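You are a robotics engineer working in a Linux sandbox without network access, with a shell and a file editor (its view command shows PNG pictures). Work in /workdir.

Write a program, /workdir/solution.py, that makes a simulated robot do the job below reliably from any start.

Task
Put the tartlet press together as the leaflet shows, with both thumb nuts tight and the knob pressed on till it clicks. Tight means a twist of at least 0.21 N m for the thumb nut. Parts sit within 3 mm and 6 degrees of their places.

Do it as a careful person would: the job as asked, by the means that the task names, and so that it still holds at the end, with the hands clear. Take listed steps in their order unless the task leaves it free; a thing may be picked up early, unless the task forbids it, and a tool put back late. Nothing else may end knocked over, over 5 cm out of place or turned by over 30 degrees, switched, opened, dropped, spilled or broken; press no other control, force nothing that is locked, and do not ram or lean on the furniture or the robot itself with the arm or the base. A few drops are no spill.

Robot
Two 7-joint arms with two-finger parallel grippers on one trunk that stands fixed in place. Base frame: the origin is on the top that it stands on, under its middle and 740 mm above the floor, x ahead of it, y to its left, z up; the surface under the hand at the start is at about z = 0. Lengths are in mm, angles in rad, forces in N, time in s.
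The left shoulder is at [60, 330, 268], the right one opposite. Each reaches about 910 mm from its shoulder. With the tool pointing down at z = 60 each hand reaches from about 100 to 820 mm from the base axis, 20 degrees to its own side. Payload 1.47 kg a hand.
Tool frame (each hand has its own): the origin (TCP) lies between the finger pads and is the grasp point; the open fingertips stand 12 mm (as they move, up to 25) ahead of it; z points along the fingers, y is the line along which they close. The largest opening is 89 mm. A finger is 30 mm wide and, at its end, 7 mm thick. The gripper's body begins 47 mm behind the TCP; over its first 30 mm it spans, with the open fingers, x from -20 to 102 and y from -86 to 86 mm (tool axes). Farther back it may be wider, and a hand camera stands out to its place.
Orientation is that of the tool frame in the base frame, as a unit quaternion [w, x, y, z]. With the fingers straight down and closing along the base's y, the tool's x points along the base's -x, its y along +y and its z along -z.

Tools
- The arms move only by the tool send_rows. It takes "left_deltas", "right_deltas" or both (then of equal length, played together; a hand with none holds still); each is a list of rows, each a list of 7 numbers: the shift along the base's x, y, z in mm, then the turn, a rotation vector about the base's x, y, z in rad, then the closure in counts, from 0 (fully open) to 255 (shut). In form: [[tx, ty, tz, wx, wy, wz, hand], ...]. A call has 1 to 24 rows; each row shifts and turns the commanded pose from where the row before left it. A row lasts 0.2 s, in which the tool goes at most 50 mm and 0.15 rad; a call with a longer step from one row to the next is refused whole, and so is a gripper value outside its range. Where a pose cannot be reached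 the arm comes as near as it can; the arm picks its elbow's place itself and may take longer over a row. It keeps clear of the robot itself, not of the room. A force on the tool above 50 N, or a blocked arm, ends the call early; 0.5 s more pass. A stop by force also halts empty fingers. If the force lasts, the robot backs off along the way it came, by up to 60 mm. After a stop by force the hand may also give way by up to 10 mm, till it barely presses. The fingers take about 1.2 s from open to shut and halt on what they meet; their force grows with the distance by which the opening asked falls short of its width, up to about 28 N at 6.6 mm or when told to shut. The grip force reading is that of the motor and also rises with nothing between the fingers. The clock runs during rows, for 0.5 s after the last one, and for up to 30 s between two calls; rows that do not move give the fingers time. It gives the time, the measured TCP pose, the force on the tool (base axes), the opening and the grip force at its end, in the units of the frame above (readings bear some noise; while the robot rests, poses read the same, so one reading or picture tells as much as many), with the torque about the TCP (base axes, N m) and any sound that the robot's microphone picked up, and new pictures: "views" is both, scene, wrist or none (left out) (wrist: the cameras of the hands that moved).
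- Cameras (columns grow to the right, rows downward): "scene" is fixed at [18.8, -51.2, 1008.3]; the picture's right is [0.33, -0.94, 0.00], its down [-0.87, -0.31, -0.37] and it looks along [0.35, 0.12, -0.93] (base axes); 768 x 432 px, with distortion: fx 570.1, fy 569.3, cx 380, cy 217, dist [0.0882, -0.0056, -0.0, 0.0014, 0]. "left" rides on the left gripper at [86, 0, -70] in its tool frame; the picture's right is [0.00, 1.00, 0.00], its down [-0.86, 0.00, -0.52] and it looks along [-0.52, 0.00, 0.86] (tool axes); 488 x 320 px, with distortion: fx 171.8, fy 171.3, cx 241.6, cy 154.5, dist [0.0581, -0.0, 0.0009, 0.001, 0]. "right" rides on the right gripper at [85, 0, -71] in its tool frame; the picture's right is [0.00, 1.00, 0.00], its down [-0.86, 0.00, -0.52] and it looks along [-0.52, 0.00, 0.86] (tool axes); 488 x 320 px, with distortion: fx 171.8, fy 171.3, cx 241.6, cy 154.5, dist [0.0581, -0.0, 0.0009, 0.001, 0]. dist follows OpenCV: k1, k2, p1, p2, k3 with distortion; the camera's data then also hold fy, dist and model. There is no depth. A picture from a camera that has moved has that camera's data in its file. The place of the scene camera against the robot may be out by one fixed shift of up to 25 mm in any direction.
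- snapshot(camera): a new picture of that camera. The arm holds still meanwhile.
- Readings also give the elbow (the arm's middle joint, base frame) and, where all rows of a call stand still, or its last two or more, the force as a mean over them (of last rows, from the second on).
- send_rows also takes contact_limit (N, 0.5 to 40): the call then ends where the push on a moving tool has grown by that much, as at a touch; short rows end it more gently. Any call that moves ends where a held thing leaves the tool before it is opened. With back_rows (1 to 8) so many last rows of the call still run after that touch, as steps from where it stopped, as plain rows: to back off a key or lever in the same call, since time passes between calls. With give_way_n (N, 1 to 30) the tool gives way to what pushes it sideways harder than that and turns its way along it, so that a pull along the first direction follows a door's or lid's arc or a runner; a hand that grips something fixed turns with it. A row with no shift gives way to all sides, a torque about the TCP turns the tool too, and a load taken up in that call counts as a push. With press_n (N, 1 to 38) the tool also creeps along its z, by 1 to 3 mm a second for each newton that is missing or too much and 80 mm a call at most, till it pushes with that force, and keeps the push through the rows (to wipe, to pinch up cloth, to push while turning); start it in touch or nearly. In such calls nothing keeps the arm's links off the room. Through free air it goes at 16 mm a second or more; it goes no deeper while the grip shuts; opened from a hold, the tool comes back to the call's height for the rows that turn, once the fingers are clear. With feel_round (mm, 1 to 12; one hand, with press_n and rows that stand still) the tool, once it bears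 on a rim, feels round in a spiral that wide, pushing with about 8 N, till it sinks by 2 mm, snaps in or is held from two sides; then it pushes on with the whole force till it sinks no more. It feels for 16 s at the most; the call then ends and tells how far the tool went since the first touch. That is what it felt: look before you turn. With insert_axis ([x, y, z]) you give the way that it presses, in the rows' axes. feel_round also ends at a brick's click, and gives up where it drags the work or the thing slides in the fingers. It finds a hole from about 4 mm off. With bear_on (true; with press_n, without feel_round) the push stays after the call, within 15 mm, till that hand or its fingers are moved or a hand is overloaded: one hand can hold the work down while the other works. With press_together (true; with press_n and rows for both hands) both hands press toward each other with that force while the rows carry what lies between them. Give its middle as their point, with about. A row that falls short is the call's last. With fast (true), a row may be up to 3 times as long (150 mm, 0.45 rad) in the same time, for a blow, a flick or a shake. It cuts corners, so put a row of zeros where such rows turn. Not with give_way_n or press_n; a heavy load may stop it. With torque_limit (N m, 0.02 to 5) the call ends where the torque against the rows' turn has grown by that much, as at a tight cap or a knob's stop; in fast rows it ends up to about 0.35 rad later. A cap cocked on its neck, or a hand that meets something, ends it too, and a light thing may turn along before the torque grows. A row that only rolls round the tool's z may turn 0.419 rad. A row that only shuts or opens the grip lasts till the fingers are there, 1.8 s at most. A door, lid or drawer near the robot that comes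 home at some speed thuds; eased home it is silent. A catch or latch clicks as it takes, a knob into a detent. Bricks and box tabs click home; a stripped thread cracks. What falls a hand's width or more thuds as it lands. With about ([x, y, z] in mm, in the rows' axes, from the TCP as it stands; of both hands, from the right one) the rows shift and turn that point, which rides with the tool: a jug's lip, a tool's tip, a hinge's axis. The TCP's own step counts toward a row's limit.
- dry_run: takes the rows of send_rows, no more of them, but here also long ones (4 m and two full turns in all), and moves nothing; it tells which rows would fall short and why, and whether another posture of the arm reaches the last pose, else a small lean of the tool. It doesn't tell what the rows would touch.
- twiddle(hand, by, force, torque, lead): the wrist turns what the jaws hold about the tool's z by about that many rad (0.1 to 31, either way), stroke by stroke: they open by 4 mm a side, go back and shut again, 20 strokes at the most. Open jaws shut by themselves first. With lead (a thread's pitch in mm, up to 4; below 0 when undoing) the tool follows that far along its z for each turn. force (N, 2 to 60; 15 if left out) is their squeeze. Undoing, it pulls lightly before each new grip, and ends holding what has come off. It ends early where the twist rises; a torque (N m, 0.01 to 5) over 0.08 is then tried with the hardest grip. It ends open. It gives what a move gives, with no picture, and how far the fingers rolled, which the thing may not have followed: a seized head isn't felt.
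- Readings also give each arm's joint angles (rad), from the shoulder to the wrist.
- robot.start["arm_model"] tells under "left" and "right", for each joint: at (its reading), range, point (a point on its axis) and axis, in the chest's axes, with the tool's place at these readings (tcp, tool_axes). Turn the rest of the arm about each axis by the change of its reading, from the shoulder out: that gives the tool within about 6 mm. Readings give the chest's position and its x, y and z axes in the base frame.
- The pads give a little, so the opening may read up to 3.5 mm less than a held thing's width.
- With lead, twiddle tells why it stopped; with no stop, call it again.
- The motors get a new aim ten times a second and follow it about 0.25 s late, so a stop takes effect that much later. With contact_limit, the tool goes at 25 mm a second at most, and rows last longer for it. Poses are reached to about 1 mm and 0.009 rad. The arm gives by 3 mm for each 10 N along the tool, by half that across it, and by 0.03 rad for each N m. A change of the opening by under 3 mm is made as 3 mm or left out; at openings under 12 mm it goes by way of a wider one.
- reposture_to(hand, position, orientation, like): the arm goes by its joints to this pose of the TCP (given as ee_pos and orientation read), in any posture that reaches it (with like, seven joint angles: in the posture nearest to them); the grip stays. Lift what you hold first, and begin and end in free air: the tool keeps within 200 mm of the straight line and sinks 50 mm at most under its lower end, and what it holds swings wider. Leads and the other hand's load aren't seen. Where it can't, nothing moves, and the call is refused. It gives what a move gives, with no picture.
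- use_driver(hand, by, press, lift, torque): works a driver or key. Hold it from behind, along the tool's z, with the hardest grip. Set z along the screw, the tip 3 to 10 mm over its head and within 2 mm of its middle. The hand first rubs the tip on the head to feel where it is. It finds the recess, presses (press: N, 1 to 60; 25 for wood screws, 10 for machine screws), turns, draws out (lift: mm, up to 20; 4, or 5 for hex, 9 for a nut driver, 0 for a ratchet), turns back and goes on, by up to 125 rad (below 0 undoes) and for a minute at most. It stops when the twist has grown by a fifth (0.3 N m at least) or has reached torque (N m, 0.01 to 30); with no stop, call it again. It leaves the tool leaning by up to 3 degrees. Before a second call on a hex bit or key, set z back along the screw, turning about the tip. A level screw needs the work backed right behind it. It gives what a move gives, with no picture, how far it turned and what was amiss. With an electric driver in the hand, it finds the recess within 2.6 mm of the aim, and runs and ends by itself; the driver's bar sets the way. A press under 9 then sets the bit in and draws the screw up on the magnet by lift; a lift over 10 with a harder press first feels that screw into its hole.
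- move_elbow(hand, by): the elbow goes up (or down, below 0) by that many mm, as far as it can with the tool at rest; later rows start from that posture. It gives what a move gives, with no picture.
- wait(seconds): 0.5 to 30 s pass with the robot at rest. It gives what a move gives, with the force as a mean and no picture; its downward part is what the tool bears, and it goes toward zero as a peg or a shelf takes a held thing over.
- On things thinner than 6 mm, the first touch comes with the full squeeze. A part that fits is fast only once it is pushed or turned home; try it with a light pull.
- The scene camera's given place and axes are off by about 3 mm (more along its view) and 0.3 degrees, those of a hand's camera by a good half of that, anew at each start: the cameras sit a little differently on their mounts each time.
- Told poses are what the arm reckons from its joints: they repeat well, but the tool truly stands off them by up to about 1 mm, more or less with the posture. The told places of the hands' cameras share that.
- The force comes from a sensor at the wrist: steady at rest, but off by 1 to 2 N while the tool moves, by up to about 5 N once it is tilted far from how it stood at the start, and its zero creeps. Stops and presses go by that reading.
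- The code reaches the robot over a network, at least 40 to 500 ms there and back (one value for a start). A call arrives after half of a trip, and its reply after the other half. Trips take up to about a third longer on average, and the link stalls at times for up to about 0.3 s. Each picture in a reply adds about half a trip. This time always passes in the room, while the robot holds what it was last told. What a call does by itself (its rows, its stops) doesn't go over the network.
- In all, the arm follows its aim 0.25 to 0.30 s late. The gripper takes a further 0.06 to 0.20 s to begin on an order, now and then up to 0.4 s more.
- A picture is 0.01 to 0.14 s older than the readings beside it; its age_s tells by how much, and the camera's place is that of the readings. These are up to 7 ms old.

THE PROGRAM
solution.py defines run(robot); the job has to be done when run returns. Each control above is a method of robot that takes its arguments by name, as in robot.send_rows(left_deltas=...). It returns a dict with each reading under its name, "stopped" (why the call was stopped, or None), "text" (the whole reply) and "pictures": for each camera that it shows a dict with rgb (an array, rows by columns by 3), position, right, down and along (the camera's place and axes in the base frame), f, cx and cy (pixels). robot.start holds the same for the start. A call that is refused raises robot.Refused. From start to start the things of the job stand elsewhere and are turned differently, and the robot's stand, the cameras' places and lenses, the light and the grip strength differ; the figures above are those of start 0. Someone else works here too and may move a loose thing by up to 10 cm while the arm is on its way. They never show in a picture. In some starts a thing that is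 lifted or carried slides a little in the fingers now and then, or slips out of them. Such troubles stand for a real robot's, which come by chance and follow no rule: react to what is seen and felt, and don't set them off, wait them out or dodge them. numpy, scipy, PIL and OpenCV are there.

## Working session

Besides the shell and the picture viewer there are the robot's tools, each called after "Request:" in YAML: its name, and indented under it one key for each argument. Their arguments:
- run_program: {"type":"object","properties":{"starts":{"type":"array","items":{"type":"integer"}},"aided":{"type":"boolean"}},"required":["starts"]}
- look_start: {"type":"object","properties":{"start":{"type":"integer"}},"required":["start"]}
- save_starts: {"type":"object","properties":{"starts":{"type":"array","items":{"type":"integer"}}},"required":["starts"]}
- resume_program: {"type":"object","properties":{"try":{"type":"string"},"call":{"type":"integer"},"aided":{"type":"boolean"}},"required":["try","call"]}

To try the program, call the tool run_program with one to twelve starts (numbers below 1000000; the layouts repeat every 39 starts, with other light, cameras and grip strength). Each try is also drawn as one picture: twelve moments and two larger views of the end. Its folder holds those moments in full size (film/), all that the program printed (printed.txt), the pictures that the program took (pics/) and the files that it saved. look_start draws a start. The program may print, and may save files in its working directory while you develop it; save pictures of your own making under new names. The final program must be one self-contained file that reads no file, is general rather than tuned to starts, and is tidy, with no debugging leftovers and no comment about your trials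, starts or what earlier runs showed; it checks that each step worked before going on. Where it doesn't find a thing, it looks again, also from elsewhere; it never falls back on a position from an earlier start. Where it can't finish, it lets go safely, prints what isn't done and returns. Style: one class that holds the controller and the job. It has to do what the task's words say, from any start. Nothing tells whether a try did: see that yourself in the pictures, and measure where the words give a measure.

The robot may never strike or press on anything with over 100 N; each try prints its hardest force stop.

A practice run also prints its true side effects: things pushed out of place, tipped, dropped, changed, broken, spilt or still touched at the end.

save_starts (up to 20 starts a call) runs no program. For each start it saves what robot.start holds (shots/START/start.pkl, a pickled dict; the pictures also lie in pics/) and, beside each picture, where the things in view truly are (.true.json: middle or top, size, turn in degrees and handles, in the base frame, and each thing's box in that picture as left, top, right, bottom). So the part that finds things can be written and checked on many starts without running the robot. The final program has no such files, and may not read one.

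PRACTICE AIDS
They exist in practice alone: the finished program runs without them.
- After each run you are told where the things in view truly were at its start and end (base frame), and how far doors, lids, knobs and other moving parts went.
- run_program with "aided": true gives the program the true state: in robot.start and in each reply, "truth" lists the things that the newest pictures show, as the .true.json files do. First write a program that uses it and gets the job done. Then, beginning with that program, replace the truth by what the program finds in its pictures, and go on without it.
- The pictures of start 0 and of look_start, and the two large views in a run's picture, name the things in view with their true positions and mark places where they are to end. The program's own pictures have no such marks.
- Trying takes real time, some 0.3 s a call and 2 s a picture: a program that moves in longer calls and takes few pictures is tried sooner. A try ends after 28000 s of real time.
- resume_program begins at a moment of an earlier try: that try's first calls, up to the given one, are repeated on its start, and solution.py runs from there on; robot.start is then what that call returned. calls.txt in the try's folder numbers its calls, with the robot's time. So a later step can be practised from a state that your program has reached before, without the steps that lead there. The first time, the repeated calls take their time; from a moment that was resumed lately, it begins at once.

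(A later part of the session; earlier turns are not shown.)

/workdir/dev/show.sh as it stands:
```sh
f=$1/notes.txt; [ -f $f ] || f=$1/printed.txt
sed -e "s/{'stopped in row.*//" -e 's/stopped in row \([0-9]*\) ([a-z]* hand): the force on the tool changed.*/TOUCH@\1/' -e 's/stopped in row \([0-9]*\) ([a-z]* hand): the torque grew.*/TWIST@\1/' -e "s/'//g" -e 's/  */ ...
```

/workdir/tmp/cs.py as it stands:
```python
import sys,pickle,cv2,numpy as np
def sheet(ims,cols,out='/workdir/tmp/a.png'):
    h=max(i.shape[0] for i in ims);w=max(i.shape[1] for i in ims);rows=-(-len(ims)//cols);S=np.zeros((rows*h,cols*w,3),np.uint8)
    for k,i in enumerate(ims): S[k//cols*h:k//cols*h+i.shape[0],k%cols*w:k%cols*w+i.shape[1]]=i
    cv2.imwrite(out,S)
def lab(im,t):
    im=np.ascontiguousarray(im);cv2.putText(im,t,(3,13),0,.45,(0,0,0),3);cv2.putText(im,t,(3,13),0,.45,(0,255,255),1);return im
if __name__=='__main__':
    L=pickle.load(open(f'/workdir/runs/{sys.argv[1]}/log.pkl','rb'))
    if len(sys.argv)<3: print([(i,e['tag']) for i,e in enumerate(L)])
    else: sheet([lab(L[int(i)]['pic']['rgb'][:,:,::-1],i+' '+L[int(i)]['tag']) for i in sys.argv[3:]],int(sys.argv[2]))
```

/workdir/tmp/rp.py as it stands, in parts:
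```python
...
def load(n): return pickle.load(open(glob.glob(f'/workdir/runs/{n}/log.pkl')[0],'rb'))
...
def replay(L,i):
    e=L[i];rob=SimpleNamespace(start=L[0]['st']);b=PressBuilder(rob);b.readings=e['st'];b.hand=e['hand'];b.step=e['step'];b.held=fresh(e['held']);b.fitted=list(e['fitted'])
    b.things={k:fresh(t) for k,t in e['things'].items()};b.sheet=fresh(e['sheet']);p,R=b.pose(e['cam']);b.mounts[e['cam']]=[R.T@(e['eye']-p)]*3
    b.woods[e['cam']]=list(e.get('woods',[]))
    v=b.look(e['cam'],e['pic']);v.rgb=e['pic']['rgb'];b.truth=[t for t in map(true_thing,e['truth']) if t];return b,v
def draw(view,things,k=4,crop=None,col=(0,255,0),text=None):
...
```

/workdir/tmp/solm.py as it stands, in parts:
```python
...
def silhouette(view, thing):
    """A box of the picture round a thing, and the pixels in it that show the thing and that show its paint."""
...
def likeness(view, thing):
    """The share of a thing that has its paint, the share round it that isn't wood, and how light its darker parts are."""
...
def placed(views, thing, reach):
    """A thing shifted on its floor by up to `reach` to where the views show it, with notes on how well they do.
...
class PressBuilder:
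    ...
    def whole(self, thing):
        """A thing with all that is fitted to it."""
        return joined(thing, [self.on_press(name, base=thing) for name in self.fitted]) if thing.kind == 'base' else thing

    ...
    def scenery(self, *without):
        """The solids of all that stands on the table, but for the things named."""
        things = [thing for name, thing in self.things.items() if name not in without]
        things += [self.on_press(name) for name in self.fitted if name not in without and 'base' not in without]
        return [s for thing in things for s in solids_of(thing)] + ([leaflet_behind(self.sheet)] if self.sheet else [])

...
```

Request:
run_program:
  starts: [0,22,9,27,30,36,8,29,26,31]
  aided: true

```text
start 0: the program ran to its end; ended at 669 s after 460 calls; force stops 0; side effects: none; picture: runs/015_start0/film.png
truly, at the start (base frame, mm): tartlet press base middle [328.0, 105.0, 67.0], turned 175.0 degrees; press die middle [99.0, 141.0, 12.0], turned -82.0 degrees; fluted tartlet tin middle [424.0, 275.0, 11.0], turned 21.0 degrees; press punch middle [379.0, 459.0, 58.0], turned -48.0 degrees; spacer sleeve middle [214.0, 455.0, 52.0], turned -90.0 degrees; spacer sleeve middle [215.0, 375.0, 52.0], turned -90.0 degrees; press bridge middle [445.0, -248.0, 8.0], turned -41.0 degrees; guide bush middle [168.0, -53.0, 12.0], turned 151.0 degrees; stop ring middle [302.0, -329.0, 5.0], turned -154.0 degrees; thumb nut middle [380.0, 208.0, 7.0], turned -94.0 degrees; thumb nut middle [226.0, -77.0, 7.0], turned -147.0 degrees; palm knob middle [515.0, -36.0, 18.0], turned -129.0 degrees; leaflet middle [620.0, 237.0, 133.0], turned -88.0 degrees; peg rack middle [215.0, 415.0, 17.0], turned -90.0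 degrees
truly, at the end (base frame, mm): tartlet press base middle [328.0, 105.0, 67.0], turned 175.0 degrees; press die middle [328.0, 104.0, 33.0], turned -82.0 degrees; fluted tartlet tin middle [328.0, 105.0, 44.0], turned -25.0 degrees; press punch middle [328.0, 105.0, 93.0], turned -107.0 degrees; spacer sleeve middle [390.0, 99.0, 61.0], turned -52.0 degrees; spacer sleeve middle [266.0, 110.0, 61.0], turned 65.0 degrees; press bridge middle [328.0, 105.0, 109.0], turned -5.0 degrees; guide bush middle [328.0, 105.0, 117.0], turned 125.0 degrees; thumb nut middle [390.0, 99.0, 124.0], turned -60.0 degrees; thumb nut middle [266.0, 110.0, 124.0], turned 40.0 degrees; palm knob middle [328.0, 105.0, 157.0], turned -84.0 degrees

start 22: the program ran to its end; ended at 766 s after 494 calls; force stops 0; side effects: none; picture: runs/015_start22/film.png
truly, at the start (base frame, mm): tartlet press base middle [355.0, 201.0, 67.0], turned -133.0 degrees; press die middle [344.0, 367.0, 12.0], turned 111.0 degrees; fluted tartlet tin middle [561.0, 338.0, 11.0], turned 155.0 degrees; press punch middle [404.0, 528.0, 58.0], turned -172.0 degrees; spacer sleeve middle [554.0, 456.0, 52.0], turned -139.0 degrees; spacer sleeve middle [494.0, 403.0, 52.0], turned -139.0 degrees; press bridge middle [261.0, -232.0, 8.0], turned 131.0 degrees; guide bush middle [113.0, 91.0, 12.0], turned -71.0 degrees; stop ring middle [270.0, -133.0, 5.0], turned 33.0 degrees; thumb nut middle [429.0, 123.0, 7.0], turned 30.0 degrees; thumb nut middle [339.0, -64.0, 7.0], turned -27.0 degrees; palm knob middle [1.0, 120.0, 18.0], turned 102.0 degrees; leaflet middle [677.0, 116.0, 133.0], turned -130.0 degrees; peg rack middle [524.0, 429.0, 17.0], turned -139.0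 degrees
truly, at the end (base frame, mm): tartlet press base middle [355.0, 202.0, 67.0], turned -133.0 degrees; press die middle [355.0, 201.0, 33.0], turned 111.0 degrees; fluted tartlet tin middle [356.0, 202.0, 44.0], turned 132.0 degrees; press punch middle [355.0, 202.0, 93.0], turned 160.0 degrees; spacer sleeve middle [313.0, 156.0, 61.0], turned 149.0 degrees; spacer sleeve middle [397.0, 246.0, 61.0], turned -136.0 degrees; press bridge middle [355.0, 202.0, 109.0], turned -133.0 degrees; guide bush middle [355.0, 203.0, 117.0], turned -28.0 degrees; stop ring middle [355.0, 203.0, 134.0], turned 77.0 degrees; thumb nut middle [397.0, 247.0, 124.0], turned -13.0 degrees; thumb nut middle [312.0, 156.0, 124.0], turned 22.0 degrees; palm knob middle [355.0, 202.0, 157.0], turned 147.0 degrees
tin: the part slipped out of the fingers
sleeve 2: the part does not go in

start 9: the program ran to its end; ended at 1107 s after 605 calls; force stops 0; side effects: none; picture: runs/015_start9/film.png
truly, at the start (base frame, mm): tartlet press base middle [319.0, 216.0, 67.0], turned -140.0 degrees; press die middle [277.0, 413.0, 12.0], turned 104.0 degrees; fluted tartlet tin middle [207.0, 341.0, 11.0], turned 165.0 degrees; press punch middle [508.0, 394.0, 58.0], turned -71.0 degrees; spacer sleeve middle [478.0, 533.0, 52.0], turned -164.0 degrees; spacer sleeve middle [401.0, 510.0, 52.0], turned -164.0 degrees; press bridge middle [158.0, 76.0, 8.0], turned 27.0 degrees; guide bush middle [-90.0, 74.0, 12.0], turned 156.0 degrees; stop ring middle [41.0, -166.0, 5.0], turned 176.0 degrees; thumb nut middle [62.0, 130.0, 7.0], turned -153.0 degrees; thumb nut middle [186.0, -105.0, 7.0], turned 51.0 degrees; palm knob middle [68.0, 210.0, 18.0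], turned -141.0 degrees; peg rack middle [439.0, 521.0, 17.0], turned -164.0 degrees; leaflet middle [631.0, 170.0, 133.0], turned -118.0 degrees
truly, at the end (base frame, mm): tartlet press base middle [319.0, 216.0, 67.0], turned -140.0 degrees; press die middle [318.0, 216.0, 33.0], turned 103.0 degrees; fluted tartlet tin middle [319.0, 216.0, 44.0], turned 16.0 degrees; press punch middle [319.0, 216.0, 93.0], turned -100.0 degrees; spacer sleeve middle [271.0, 176.0, 61.0], turned 166.0 degrees; press bridge middle [319.0, 217.0, 109.0], turned 40.0 degrees; guide bush middle [319.0, 216.0, 117.0], turned -180.0 degrees; stop ring middle [320.0, 216.0, 134.0], turned -113.0 degrees; thumb nut middle [366.0, 256.0, 124.0], turned -117.0 degrees; thumb nut middle [271.0, 176.0, 124.0], turned 15.0 degrees; palm knob middle [68.0, 210.0, 18.0], turned -141.0 degrees
ring: the ring is not where it was
knob: the knob is not where it was
knob: the knob is not where it was
knob: the knob is not where it was
knob: the knob is not where it was
knob: the knob is not where it was
knob: no hand reaches the part
knob: no hand reaches the part
knob: no hand reaches the part
knob: no hand reaches the part
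knob: no hand reaches the part
knob: no hand reaches the part
knob: no hand reaches the part
knob: no hand reaches the part
Stopped: the knob could not be fitted. Not done: knob.

start 27: the program ran to its end; ended at 962 s after 501 calls; force stops 0; side effects: none; picture: runs/015_start27/film.png
truly, at the start (base frame, mm): tartlet press base middle [235.0, 50.0, 67.0], turned -39.0 degrees; press die middle [568.0, 272.0, 12.0], turned 113.0 degrees; fluted tartlet tin middle [445.0, 101.0, 11.0], turned 130.0 degrees; press punch middle [379.0, 167.0, 58.0], turned 110.0 degrees; spacer sleeve middle [412.0, 348.0, 52.0], turned -157.0 degrees; spacer sleeve middle [338.0, 317.0, 52.0], turned -157.0 degrees; press bridge middle [255.0, -190.0, 8.0], turned 74.0 degrees; guide bush middle [57.0, -136.0, 12.0], turned 122.0 degrees; stop ring middle [106.0, -15.0, 5.0], turned -15.0 degrees; thumb nut middle [66.0, 94.0, 7.0], turned 130.0 degrees; thumb nut middle [-52.0, -110.0, 7.0], turned -141.0 degrees; palm knob middle [178.0, -113.0, 18.0], turned 5.0 degrees; leaflet middle [552.0, -38.0, 133.0], turned -144.0 degrees; peg rack middle [375.0, 332.0, 17.0], turned -157.0 degrees
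truly, at the end (base frame, mm): tartlet press base middle [235.0, 51.0, 67.0], turned -39.0 degrees; press die middle [235.0, 51.0, 33.0], turned 98.0 degrees; fluted tartlet tin middle [235.0, 51.0, 44.0], turned 160.0 degrees; press punch middle [235.0, 50.0, 93.0], turned 140.0 degrees; spacer sleeve middle [282.0, 11.0, 61.0], turned -110.0 degrees; spacer sleeve middle [187.0, 90.0, 61.0], turned 143.0 degrees; press bridge middle [235.0, 51.0, 109.0], turned 140.0 degrees; guide bush middle [235.0, 50.0, 117.0], turned 107.0 degrees; stop ring middle [235.0, 50.0, 134.0], turned 118.0 degrees; thumb nut middle [187.0, 90.0, 124.0], turned -149.0 degrees; thumb nut middle [282.0, 11.0, 124.0], turned -59.0 degrees; palm knob middle [235.0, 50.0, 157.0], turned -10.0 degrees

start 30: the program ran to its end; ended at 1073 s after 648 calls; force stops 0; side effects: none; picture: runs/015_start30/film.png
truly, at the start (base frame, mm): tartlet press base middle [260.0, 270.0, 67.0], turned -90.0 degrees; press die middle [387.0, 245.0, 12.0], turned -164.0 degrees; fluted tartlet tin middle [302.0, 493.0, 11.0], turned 70.0 degrees; press punch middle [176.0, 405.0, 58.0], turned -107.0 degrees; spacer sleeve middle [93.0, 606.0, 52.0], turned -84.0 degrees; spacer sleeve middle [101.0, 527.0, 52.0], turned -84.0 degrees; press bridge middle [296.0, 77.0, 8.0], turned -96.0 degrees; guide bush middle [206.0, 54.0, 12.0], turned -139.0 degrees; stop ring middle [500.0, 62.0, 5.0], turned -5.0 degrees; thumb nut middle [111.0, 140.0, 7.0], turned -119.0 degrees; thumb nut middle [69.0, 193.0, 7.0], turned -109.0 degrees; palm knob middle [201.0, -109.0, 18.0], turned 9.0 degrees; peg rack middle [97.0, 567.0, 17.0], turned -84.0 degrees
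truly, at the end (base frame, mm): tartlet press base middle [260.0, 270.0, 67.0], turned -90.0 degrees; press die middle [259.0, 270.0, 33.0], turned -165.0 degrees; fluted tartlet tin middle [260.0, 270.0, 44.0], turned -139.0 degrees; press punch middle [260.0, 269.0, 93.0], turned -81.0 degrees; press bridge middle [260.0, 269.0, 109.0], turned -90.0 degrees; guide bush middle [260.0, 270.0, 117.0], turned -18.0 degrees; thumb nut middle [260.0, 332.0, 124.0], turned -17.0 degrees; thumb nut middle [260.0, 208.0, 124.0], turned -6.0 degrees

start 36: the program ran to its end; ended at 786 s after 520 calls; force stops 0; side effects: none; picture: runs/015_start36/film.png
truly, at the start (base frame, mm): tartlet press base middle [319.0, -291.0, 67.0], turned 30.0 degrees; press die middle [158.0, -249.0, 12.0], turned -32.0 degrees; fluted tartlet tin middle [285.0, -496.0, 11.0], turned -113.0 degrees; press punch middle [463.0, -206.0, 58.0], turned 97.0 degrees; spacer sleeve middle [561.0, -477.0, 52.0], turned 152.0 degrees; spacer sleeve middle [490.0, -439.0, 52.0], turned 152.0 degrees; press bridge middle [32.0, -188.0, 8.0], turned -48.0 degrees; guide bush middle [-68.0, -95.0, 12.0], turned 120.0 degrees; stop ring middle [257.0, -73.0, 5.0], turned 5.0 degrees; thumb nut middle [123.0, 54.0, 7.0], turned 63.0 degrees; thumb nut middle [181.0, -400.0, 7.0], turned 156.0 degrees; leaflet middle [179.0, -608.0, 133.0], turned 134.0 degrees; peg rack middle [525.0, -458.0, 17.0], turned 152.0 degrees
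truly, at the end (base frame, mm): tartlet press base middle [319.0, -291.0, 67.0], turned 30.0 degrees; press die middle [319.0, -291.0, 33.0], turned 179.0 degrees; fluted tartlet tin middle [320.0, -292.0, 44.0], turned -99.0 degrees; press punch middle [320.0, -292.0, 93.0], turned 144.0 degrees; spacer sleeve middle [264.0, -322.0, 61.0], turned -127.0 degrees; spacer sleeve middle [372.0, -261.0, 61.0], turned -151.0 degrees; press bridge middle [319.0, -292.0, 109.0], turned 30.0 degrees; guide bush middle [320.0, -292.0, 117.0], turned 17.0 degrees; stop ring middle [320.0, -292.0, 134.0], turned 4.0 degrees; thumb nut middle [265.0, -322.0, 124.0], turned 79.0 degrees; thumb nut middle [373.0, -260.0, 124.0], turned -172.0 degrees; palm knob middle [320.0, -292.0, 157.0], turned -147.0 degrees

start 8: the program ran to its end; ended at 858 s after 591 calls; force stops 0; side effects: none; picture: runs/015_start8/film.png
truly, at the start (base frame, mm): tartlet press base middle [307.0, 221.0, 67.0], turned -147.0 degrees; press die middle [188.0, 424.0, 12.0], turned 122.0 degrees; fluted tartlet tin middle [153.0, 266.0, 11.0], turned -120.0 degrees; press punch middle [363.0, 579.0, 58.0], turned -51.0 degrees; spacer sleeve middle [494.0, 483.0, 52.0], turned -139.0 degrees; spacer sleeve middle [434.0, 431.0, 52.0], turned -139.0 degrees; press bridge middle [315.0, 36.0, 8.0], turned -127.0 degrees; guide bush middle [118.0, 169.0, 12.0], turned -83.0 degrees; thumb nut middle [222.0, 335.0, 7.0], turned 177.0 degrees; thumb nut middle [446.0, 203.0, 7.0], turned -130.0 degrees; palm knob middle [118.0, 29.0, 18.0], turned -38.0 degrees; leaflet middle [515.0, -19.0, 133.0], turned -135.0 degrees; peg rack middle [464.0, 457.0, 17.0], turned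 -139.0 degrees
truly, at the end (base frame, mm): tartlet press base middle [307.0, 221.0, 67.0], turned -147.0 degrees; press die middle [307.0, 222.0, 33.0], turned -59.0 degrees; fluted tartlet tin middle [308.0, 222.0, 44.0], turned -134.0 degrees; press punch middle [307.0, 222.0, 93.0], turned -141.0 degrees; spacer sleeve middle [255.0, 187.0, 61.0], turned 119.0 degrees; spacer sleeve middle [359.0, 255.0, 61.0], turned -115.0 degrees; press bridge middle [308.0, 221.0, 109.0], turned -147.0 degrees; guide bush middle [307.0, 221.0, 117.0], turned -23.0 degrees; stop ring middle [307.0, 221.0, 134.0], turned 149.0 degrees; thumb nut middle [255.0, 187.0, 124.0], turned -44.0 degrees; thumb nut middle [359.0, 255.0, 124.0], turned -130.0 degrees; palm knob middle [307.0, 222.0, 157.0], turned -69.0 degrees
tin: the tin is not where it was
sleeve 1: the part slipped out of the fingers
sleeve 1: the part slipped out of the fingers

start 29: the program ran to its end; ended at 904 s after 615 calls; force stops 0; side effects: none; picture: runs/015_start29/film.png
truly, at the start (base frame, mm): tartlet press base middle [221.0, 322.0, 67.0], turned 12.0 degrees; press die middle [379.0, 324.0, 12.0], turned 154.0 degrees; fluted tartlet tin middle [383.0, 491.0, 11.0], turned -158.0 degrees; press punch middle [344.0, 202.0, 58.0], turned -87.0 degrees; spacer sleeve middle [210.0, 604.0, 52.0], turned -79.0 degrees; spacer sleeve middle [224.0, 525.0, 52.0], turned -79.0 degrees; press bridge middle [340.0, -85.0, 8.0], turned 171.0 degrees; guide bush middle [251.0, 123.0, 12.0], turned 141.0 degrees; stop ring middle [324.0, 108.0, 5.0], turned 154.0 degrees; thumb nut middle [386.0, 93.0, 7.0], turned -179.0 degrees; thumb nut middle [153.0, 167.0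, 7.0], turned -157.0 degrees; palm knob middle [99.0, 42.0, 18.0], turned -61.0 degrees; peg rack middle [217.0, 565.0, 17.0], turned -79.0 degrees; leaflet middle [648.0, 307.0, 133.0], turned -88.0 degrees
truly, at the end (base frame, mm): tartlet press base middle [264.0, 311.0, 67.0], turned 11.0 degrees; press die middle [265.0, 311.0, 33.0], turned 29.0 degrees; fluted tartlet tin middle [266.0, 311.0, 44.0], turned 145.0 degrees; press punch middle [266.0, 311.0, 93.0], turned -56.0 degrees; spacer sleeve middle [204.0, 300.0, 61.0], turned 111.0 degrees; spacer sleeve middle [326.0, 323.0, 61.0], turned -120.0 degrees; press bridge middle [265.0, 311.0, 109.0], turned -169.0 degrees; guide bush middle [265.0, 311.0, 117.0], turned 173.0 degrees; stop ring middle [265.0, 311.0, 134.0], turned 123.0 degrees; thumb nut middle [325.0, 322.0, 124.0], turned -174.0 degrees; thumb nut middle [203.0, 300.0, 124.0], turned 120.0 degrees; palm knob middle [266.0, 311.0, 157.0], turned -1.0 degrees
die: the part slipped out of the fingers

start 26: the program ran to its end; ended at 523 s after 321 calls; force stops 0; side effects: none; picture: runs/015_start26/film.png
truly, at the start (base frame, mm): tartlet press base middle [353.0, 82.0, 67.0], turned 144.0 degrees; press die middle [187.0, 186.0, 12.0], turned 164.0 degrees; fluted tartlet tin middle [271.0, 371.0, 11.0], turned 7.0 degrees; press punch middle [298.0, 251.0, 58.0], turned -70.0 degrees; spacer sleeve middle [512.0, 343.0, 52.0], turned -157.0 degrees; spacer sleeve middle [438.0, 312.0, 52.0], turned -157.0 degrees; press bridge middle [324.0, -189.0, 8.0], turned -59.0 degrees; guide bush middle [-44.0, -130.0, 12.0], turned 81.0 degrees; stop ring middle [149.0, -134.0, 5.0], turned 170.0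 degrees; thumb nut middle [146.0, -45.0, 7.0], turned 55.0 degrees; thumb nut middle [-60.0, -63.0, 7.0], turned -59.0 degrees; palm knob middle [106.0, 3.0, 18.0], turned 96.0 degrees; leaflet middle [613.0, -8.0, 133.0], turned -132.0 degrees; peg rack middle [475.0, 328.0, 17.0], turned -157.0 degrees
truly, at the end (base frame, mm): tartlet press base middle [353.0, 82.0, 67.0], turned 144.0 degrees; press die middle [353.0, 82.0, 33.0], turned -160.0 degrees; fluted tartlet tin middle [353.0, 82.0, 44.0], turned -90.0 degrees; press punch middle [-221.0, 6.0, 58.0], turned -89.0 degrees; spacer sleeve middle [512.0, 343.0, 52.0], turned -157.0 degrees; spacer sleeve middle [438.0, 312.0, 52.0], turned -157.0 degrees; press bridge middle [324.0, -189.0, 8.0], turned -59.0 degrees; guide bush middle [-44.0, -130.0, 12.0], turned 81.0 degrees; stop ring middle [149.0, -134.0, 5.0], turned 170.0 degrees; thumb nut middle [146.0, -45.0, 7.0], turned 55.0 degrees; thumb nut middle [-60.0, -63.0, 7.0], turned -59.0 degrees; palm knob middle [106.0, 3.0, 18.0], turned 96.0 degrees
punch: the part does not go in
punch: the part does not go in
punch: the part does not go in
punch: the part does not go in
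punch: the part does not go in
punch: the part does not go in
punch: the part does not go in
punch: the part does not go in
punch: the part does not go in
punch: the part does not go in
punch: the part does not go in
punch: the part does not go in
punch: the part does not go in
Stopped: the punch could not be fitted. Not done: punch, sleeve 1, sleeve 2, bridge, nut 1, nut 2, bush, ring, knob.

start 31: the program ran to its end; ended at 1230 s after 668 calls; force stops 0; side effects: none; picture: runs/015_start31/film.png
truly, at the start (base frame, mm): tartlet press base middle [501.0, 215.0, 67.0], turned -148.0 degrees; fluted tartlet tin middle [231.0, 38.0, 11.0], turned -19.0 degrees; press punch middle [262.0, 381.0, 58.0], turned -127.0 degrees; spacer sleeve middle [476.0, 383.0, 52.0], turned -137.0 degrees; spacer sleeve middle [418.0, 328.0, 52.0], turned -137.0 degrees; press bridge middle [75.0, 150.0, 8.0], turned -138.0 degrees; guide bush middle [126.0, 56.0, 12.0], turned 174.0 degrees; stop ring middle [-142.0, -81.0, 5.0], turned -150.0 degrees; thumb nut middle [158.0, -39.0, 7.0], turned -4.0 degrees; thumb nut middle [-37.0, 89.0, 7.0], turned 8.0 degrees; palm knob middle [305.0, -213.0, 18.0], turned -14.0 degrees; leaflet middle [582.0, -41.0, 133.0], turned -138.0 degrees; peg rack middle [447.0, 355.0, 17.0], turned -137.0 degrees
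truly, at the end (base frame, mm): tartlet press base middle [501.0, 215.0, 67.0], turned -148.0 degrees; press die middle [500.0, 215.0, 33.0], turned 67.0 degrees; fluted tartlet tin middle [500.0, 215.0, 44.0], turned 115.0 degrees; press punch middle [501.0, 215.0, 93.0], turned -21.0 degrees; spacer sleeve middle [448.0, 182.0, 61.0], turned -151.0 degrees; spacer sleeve middle [554.0, 247.0, 61.0], turned 135.0 degrees; press bridge middle [501.0, 215.0, 109.0], turned -148.0 degrees; guide bush middle [501.0, 215.0, 117.0], turned -140.0 degrees; thumb nut middle [553.0, 247.0, 124.0], turned 79.0 degrees; thumb nut middle [448.0, 182.0, 124.0], turned -123.0 degrees; palm knob middle [501.0, 215.0, 157.0], turned 166.0 degrees
nut 1: the part slipped out of the fingers
nut 2: the part slipped out of the fingers
nut 2: stopped in row 5 (right hand): the held thing left the tool; the commanded pose is now the measured one
```

```bash
cd /workdir && sh dev/show.sh runs/015_start26 | awk '/take punch/{f=1} f' | head -42; sh dev/show.sh runs/015_start26 | tail -14; echo; sh dev/show.sh runs/015_start9 | awk '/take ring/{f=1} f' | head -64
```

```text
[123|23] >> take punch
[129|27] plan left [300. 251. 97.] yaw -0.26 lean 0.0 rise 190 cost -1.0
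[131|28] check #21 punch z 287 err [1.9, -0.3] NOT UPDATED
[135|28] check #22 punch z 141 err [-0.3, 0.5] 
[141|28] {cl: 4} [297.1 252. 96.3] F [0.3 0.1 0.1] w 36.4 
[141|28] check #23 punch z 96 err [-0.7, 0.6] 
[147|28] >> fit punch
[150|29] plan left [352. 82. 132.] yaw -0.79 lean 0.01 rise 155 cost -1.2
[150|29] HELD #24 punch moved [ 1.7 -0. -1.4] tilt 1 | err [-0.1 -0.3 -0.2] true tilt 0
[150|29] check #24 base z 286 err [-0.3, -0.8] yaw 0.2 NOT UPDATED
[152|30] check #25 base z 161 err [0.7, -0.5] yaw -0.2 
[156|30] {cl: 4} [353. 82.1 142.7] F [ 0.3 0.2 -1.5] w 9.7 
[158|30] {pn: 6} [353.6 81.3 136.4] F [-1.5 1.3 5.3] w 9.7 
[159|30] {pn: 6} [353.5 81.5 136.3] F [-0.6 0.9 4.5] w 9.7 
[161|30] {pn: 6} [353.5 81.4 136.3] F [-1.1 0.7 5.2] w 9.7 
[162|30] {pn: 6} [353.5 81.4 136.3] F [-1.1 0.8 5.1] w 9.7 
[164|30] {pn: 6} [353.5 81.4 136.3] F [-0.7 0.4 4.9] w 9.7 
[164|30] TROUBLE fit the part does not go in
[166|30] >> fit punch
[167|30] plan left [353. 82. 130.] yaw -0.79 lean -0.01 rise 155 cost -1.1
[167|31] HELD #26 punch moved [1.3 0. 2.4] tilt 1 | err [-0.3 0.1 -3. ] true tilt 1
[167|31] check #26 base z 286 err [0.7, -0.5] yaw -0.2 NOT UPDATED
[169|31] HELD #27 punch kept [0. 0. 0.] tilt 0 | err [ 0.4 -0.2 -2.8] true tilt 2
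[169|31] check #27 base z 162 err [0.3, -0.2] yaw -0.2 
[174|31] {cl: 4} [352.5 82.3 145.8] F [ 0. 0.2 -1.2] w 9.7 
[176|31] {pn: 6} [353.1 81.4 136.5] F [-1.6 1.6 5.4] w 9.7 
[177|31] {pn: 6} [353.2 81.7 136.5] F [-2.1 0.8 6.4] w 9.7 
[179|31] {pn: 6} [352.6 81.9 136.4] F [-0.9 0.4 4.8] w 9.7 
[180|31] {pn: 6} [352.8 81.5 136.4] F [-0.8 1.6 5.8] w 9.7 
[182|31] {pn: 6} [352.9 81.8 136.4] F [-1.4 0.8 5.6] w 9.7 
[182|31] TROUBLE fit the part does not go in
[184|31] >> fit punch
[185|32] plan left [353. 82. 133.] yaw -0.79 lean -0.02 rise 155 cost -1.2
[185|32] HELD #28 punch kept [0. 0. 0.] tilt 0 | err [-0.2 -0.3 -3.4] true tilt 2
[185|32] check #28 base z 288 err [0.3, -0.2] yaw -0.2 NOT UPDATED
[187|32] HELD #29 punch kept [0. 0. 0.] tilt 0 | err [ 0.2 0.4 -3.5] true tilt 2
[187|32] check #29 base z 163 err [0.7, -0.7] yaw -0.4 
[192|32] {cl: 4} [353.5 81.9 144.5] F [ 0.3 0.3 -1.5] w 9.7 
[194|32] {pn: 6} [353.6 81.6 136.4] F [-1.9 0.8 6. ] w 9.7 
[195|32] {pn: 6} [353.7 81.3 136.3] F [-1.5 1.2 5.7] w 9.7 
[197|32] {pn: 6} [353.7 81.6 136.3] F [-1.1 0.3 5.9] w 9.7 
[198|32] {pn: 6} [353.5 81.5 136.3] F [-0.8 1.1 6.2] w 9.7 
[491|46] {pn: 6} [352.9 82.1 139. ] F [-1.5 0.8 5.1] w 9.9 
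[492|46] {pn: 6} [352.9 82.1 139. ] F [-1.8 0.9 5.5] w 9.9 
[494|46] {pn: 6} [352.7 82.2 138.9] F [-1.4 0.1 5.7] w 9.9 
[495|46] {pn: 6} [352.7 82.2 138.9] F [-1.1 0.3 5.5] w 9.9 
[496|46] {pn: 6} [352.6 82.2 138.9] F [-1. 0.2 5.1] w 9.9 
[496|46] TROUBLE fit the part does not go in
[496|46] >> withdraw
[498|46] >> set_down punch
[498|47] HELD #50 punch kept [0. 0. 0.] tilt 0 | err [ 1.9 0.1 -4.6] true tilt 1
[504|49] posture off left 1.38 [ 0.68 -1.21 0.31 1.54 0.14 1.87 -0.1 ] [ 2.065 -0.602 0.56 1.449 -0.801 2.257 0.848]
[510|50] plan left [-220. 6. 100.] yaw -1.31 lean 0.1 rise 150 cost -0.5
[510|50] HELD #51 punch moved [-4.3 0. -2. ] tilt 2 | err [ 1.4 0.2 -5.6] true tilt 4
[514|50] {cl: 3} [-219.3 1.7 105.1] F [-0.5 -0.3 0.5] w 9.9 TOUCH@7
[523|51] end [die, tin]

[768|75] >> take ring
[779|77] plan left [ 41. -166. 27.] yaw -0.52 lean 0.0 rise 190 cost 0.9
[780|77] check #67 ring z 218 err [0.1, -0.6] 
[786|78] TROUBLE take the ring is not where it was
[788|78] >> search ring
[791|78] plan left [ 124. -149. 300.] yaw -1.73 lean 0.4 rise 0 cost -0.8
[793|78] HOME #69 ring False 0.0 shown 0.0 true [-341. -416.1 -128.7]
[793|78] NOTE #69 ring [ 41. -167. 0.] -> [ -21. -202. 0.] err [1.0, -2.4]
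[797|79] plan left [ 36. -184. 190.] yaw -2.43 lean 0.4 rise 0 cost 0.1
[816|80] plan right [ -86. -121. 190.] yaw -0.1 lean 0.4 rise 0 cost -0.9
[819|82] >> take ring
[837|86] posture off left 0.18 [ 1.87 -1.27 -0.51 2.2 -1.07 1.71 -1.72] [ 1.684 -1.176 -0.52 2.218 -0.956 1.553 -1.803]
[844|86] plan left [ -22. -200. 27.] yaw 2.62 lean 0.0 rise 70 cost 2.7
[846|86] check #72 ring z 97 err [-0.7, 0.3] 
[851|86] check #73 ring z 72 err [-0.8, 0.3] 
[859|86] {cl: 4} [ -22. -199.8 27.3] F [0. 0.2 0.7] w 41.6 
[859|86] check #74 ring z 27 err [-0.9, 1.0] 
[864|86] >> fit ring
[870|87] plan left [319. 216. 156.] yaw -2.36 lean -0.0 rise 82 cost 0.4
[870|88] check #75 base z 238 err [-0.3, -0.6] yaw 0.3 
[873|88] check #76 base z 190 err [-0.4, -0.5] yaw 0.2 
[880|88] {cl: 4} [318.9 215.2 156.2] F [ 0. -0.3 0.5] w 23.5 TOUCH@14
[883|89] check #77 base z 238 err [-0.8, -0.9] yaw 0.2 
[883|89] HOME #77 ring True 0.74 shown 0.87 true [1.8 0.9 0.3]
[883|89] >> take knob
[889|90] plan left [ 69. 205. 39.] yaw -1.57 lean -0.58 rise 190 cost 1.3
[891|91] check #78 knob z 229 err [0.1, 0.1] 
[896|91] check #79 knob z 84 err [-0.4, -1.6] 
[902|91] {cl: 4} [ 66.8 205.3 38.6] F [ 0.1 1.1 -0.6] w 60.7 
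[902|91] TROUBLE take the knob is not where it was
[904|91] >> search knob
[908|91] plan left [152. 208. 300.] yaw 2.73 lean 0.4 rise 0 cost -0.9
[910|92] HOME #81 knob False 0.1 shown 0.72 true [-250.2 -5.1 -138.7]
[913|92] plan left [123. 192. 190.] yaw 2.85 lean 0.4 rise 0 cost -0.1
[917|93] plan left [ 56. 75. 190.] yaw 2.7 lean 0.4 rise 0 cost -0.7
[918|97] >> take knob
[928|98] plan left [ 66. 206. 39.] yaw -1.57 lean -0.58 rise 190 cost 1.3
[930|98] check #84 knob z 228 err [0.3, -0.3] 
[933|99] check #85 knob z 84 err [-0.3, -2.0] 
[940|99] {cl: 4} [ 67.3 204.4 39.4] F [-0.2 1.3 -0.8] w 60.7 
[940|99] TROUBLE take the knob is not where it was
[942|99] >> search knob
[946|99] plan left [152. 198. 300.] yaw 3.03 lean 0.4 rise 0 cost -0.9
[948|99] HOME #87 knob False 0.13 shown 0.59 true [-250.2 -5.1 -138.7]
[952|101] plan left [121. 186. 190.] yaw 2.75 lean 0.4 rise 0 cost -0.2
[956|102] plan left [115. 84. 190.] yaw 2.75 lean 0.4 rise 0 cost -1.2
[957|106] >> take knob
[966|107] plan left [ 66. 206. 39.] yaw -1.57 lean -0.58 rise 190 cost 1.3
[968|107] check #90 knob z 229 err [0.4, -0.2] 
[973|107] check #91 knob z 84 err [-0.4, -1.5] 
[980|107] {cl: 4} [ 67.1 204.2 39.3] F [-0.4 1.6 -1. ] w 60.7 
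[980|108] TROUBLE take the knob is not where it was
[983|108] >> search knob
[986|108] plan left [152. 203. 300.] yaw 3.08 lean 0.4 rise 0 cost -0.9
[988|108] HOME #93 knob False 0.11 shown 0.6 true [-250.2 -5.1 -138.7]
[992|110] plan left [105. 81. 190.] yaw 2.67 lean 0.4 rise 0 cost -1.1
[1005|112] plan left [-100. 138. 190.] yaw 0.01 lean 0.4 rise 0 cost -1.1
[1006|115] NOTE #95 knob [ 66. 209. 0.] -> [ 78. 228. 10.] err [2.1, 4.2] tilt 62/0
[1006|115] >> take knob
[1016|116] plan left [ 68. 210. 39.] yaw -2.07 lean -0.6 rise 185 cost 5.2
[1018|116] check #96 knob z 224 err [2.1, 3.3] tilt 62/0 
[1023|117] TROUBLE take the knob is not where it was
[1026|117] >> search knob
[1031|117] plan left [161. 239. 300.] yaw 2.48 lean 0.4 rise 0 cost -0.7
```

```bash
cd /workdir && cat > tmp/e6.py <<'EOF'
from rp import *
ims=[];PAL=np.uint8([(60,110,150),(160,160,160),(0,0,220),(200,120,255),(0,220,240),(230,60,0),(0,180,0)])
for n,name,I in eval(sys.argv[1]):
    L=load(n)
    for i in I:
        b,v=replay(L,i);v.blockers=v.robot+b.scenery(name);t=b.whole(b.things[name]);f=placed([v],t,10);box,whole,pt=silhouette(v,f.thing)
        print(n,i,'match',round(f.match,2),'sure',round(f.sureness,2),np.round(likeness(v,f.thing),2),round(f.shown,2),{k:float(round(m[box][pt].mean(),2)) for k,m in v.hues.items() if m[box][pt].mean()>.03});ims+=[draw(v,[f.thing],1)[:276],PAL[np.argmax(list(v.hues.values()),0)]]
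sheet(ims,4)
EOF
sh dev/show.sh runs/015_start8 | grep -B6 -A12 'TROUBLE take'; python tmp/e6.py "[('015_start9','knob',(79,80,93,94,95))]"
```

```text
[102|19] HOME #14 die True 0.72 shown 0.84 true [0.3 1.6 0. ]
[102|19] >> take tin
[105|20] plan left [153. 263. 38.] yaw -1.05 lean -0.58 rise 70 cost 5.3
[107|20] check #15 tin z 108 err [-0.2, -0.5] 
[110|21] check #16 tin z 82 err [-0.2, -0.2] 
[115|21] {cl: 4} [154.8 263.2 37.5] F [-0.1 0. -0.2] w 72.0 
[115|21] TROUBLE take the tin is not where it was
[117|21] >> search tin
[122|22] plan left [231. 298. 300.] yaw -2.76 lean 0.4 rise 0 cost -1.0
[123|22] HOME #18 tin False 0.0 shown 1.0 true [-129.7 27.6 -33. ]
[123|22] NOTE #18 tin [153. 266. 0.] -> [179. 247. 0.] err [1.6, -1.4]
[125|22] plan left [239. 246. 190.] yaw -2.75 lean 0.4 rise 0 cost -0.8
[128|23] plan left [235. 125. 190.] yaw -3.08 lean 0.4 rise 0 cost -1.1
[129|24] >> take tin
[134|25] REFUSED it found no way there; nothing moved right [0.14, -0.3, 0.01, 0.61, 0.06, 0.89, -1.09] [0.97, 0.58, 0.48, 1.68, -0.31, 0.96, -1.84]
[136|25] posture off right 0.16 [ 0.56 0.14 0.24 1.14 -0.13 0.93 -1.46] [ 0.429 0.147 0.401 1.141 -0.169 0.937 -1.447]
[138|25] plan right [178. 247. 36.] yaw -2.88 lean 0.0 rise 70 cost 3.3
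[140|25] check #21 tin z 107 err [-0.9, -0.3] 
[143|25] check #22 tin z 82 err [-1.3, -0.9] 
--
[216|35] plan left [433. 430. 89.] yaw -1.83 lean 0.0 rise 190 cost 1.2
[217|36] check #33 sleeve 1 z 279 err [-0.1, -2.3] 
[221|36] check #34 sleeve 1 z 133 err [-0.2, -2.4] 
[225|36] {cl: 4} [433.6 428.8 89.4] F [-0.3 0. -0.5] w 38.1 
[225|36] check #35 sleeve 1 z 89 err [-0.4, -2.8] 
[231|36] {} [433.5 428.6 190.5] F [ 0. 0.1 -0.4] w 0.0 stopped in row 6 (left hand): the held thing left the tool; the commanded pose is now the measured one 
[231|36] TROUBLE take the part slipped out of the fingers
[232|36] >> search sleeve 1
[238|36] plan left [518. 419. 300.] yaw 2.23 lean 0.4 rise 0 cost -1.2
[240|37] HOME #36 sleeve 1 False 0.14 shown 0.78 true [ 76.1 176.3 -9. ]
[242|37] plan left [492. 433. 190.] yaw 2.0 lean 0.4 rise 0 cost -1.3
[251|39] plan left [366. 510. 190.] yaw -1.68 lean 0.4 rise 0 cost -1.2
[252|41] NOTE #38 sleeve 1 [432. 429. 0.] -> [434. 430. 12.] err [-0.7, -0.9]
[252|41] >> take sleeve 1
[258|44] plan left [434. 430. 89.] yaw -1.83 lean 0.0 rise 190 cost 1.2
[260|44] check #39 sleeve 1 z 279 err [-0.7, -0.9] NOT UPDATED
[264|44] check #40 sleeve 1 z 134 err [-0.1, -2.1] 
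[269|44] {cl: 4} [434.6 428.4 89.6] F [-0.2 0. -0.1] w 38.1 
[269|44] check #41 sleeve 1 z 90 err [-0.7, -2.6] 
[275|44] {} [433.4 428.8 258.4] F [-0.4 -0.3 -0.4] w 0.0 stopped in row 7 (left hand): the held thing left the tool; the commanded pose is now the measured one 
[275|44] TROUBLE take the part slipped out of the fingers
[275|44] >> search sleeve 1
[281|45] plan left [518. 435. 300.] yaw 2.02 lean 0.4 rise 0 cost -1.3
[283|45] HOME #42 sleeve 1 False 0.13 shown 0.74 true [ 28.1 187.3 -42. ]
[286|46] plan left [408. 456. 190.] yaw 2.21 lean 0.4 rise 0 cost -1.3
[294|47] plan left [278. 541. 190.] yaw -1.23 lean 0.4 rise 0 cost -1.2
[295|51] NOTE #44 sleeve 1 [349. 464. 22.] -> [422. 423. 22.] err [-0.5, 0.2] tilt 90/104
[295|51] >> take sleeve 1
[306|51] plan left [368. 452. 44.] yaw 2.66 lean -0.58 rise 190 cost 1.7
[308|52] check #45 sleeve 1 z 234 err [2.4, -1.3] tilt 90/104 
[312|52] check #46 sleeve 1 z 89 err [3.0, -2.5] tilt 90/104 
[317|52] {cl: 4} [370.2 449.2 43.6] F [-0.3 0.1 -0.1] w 38.1 
[317|52] check #47 sleeve 1 z 44 err [3.6, -2.6] tilt 90/104 
015_start9 79 match 0.39 sure 0.39 [ 0.6   0.01 -1.38] 1.0 {'wood': 0.4, 'grey': 0.6}
015_start9 80 match 0.34 sure 0.34 [ 0.52  0.   -1.58] 1.0 {'wood': 0.48, 'grey': 0.52}
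015_start9 93 match 0.6 sure 0.6 [ 0.82  0.   -1.23] 1.0 {'wood': 0.18, 'grey': 0.82}
015_start9 94 match 0.66 sure 0.66 [ 0.9   0.   -1.27] 1.0 {'wood': 0.1, 'grey': 0.9}
015_start9 95 match 0.67 sure 0.67 [ 0.94  0.   -1.42] 1.0 {'wood': 0.06, 'grey': 0.94}
```

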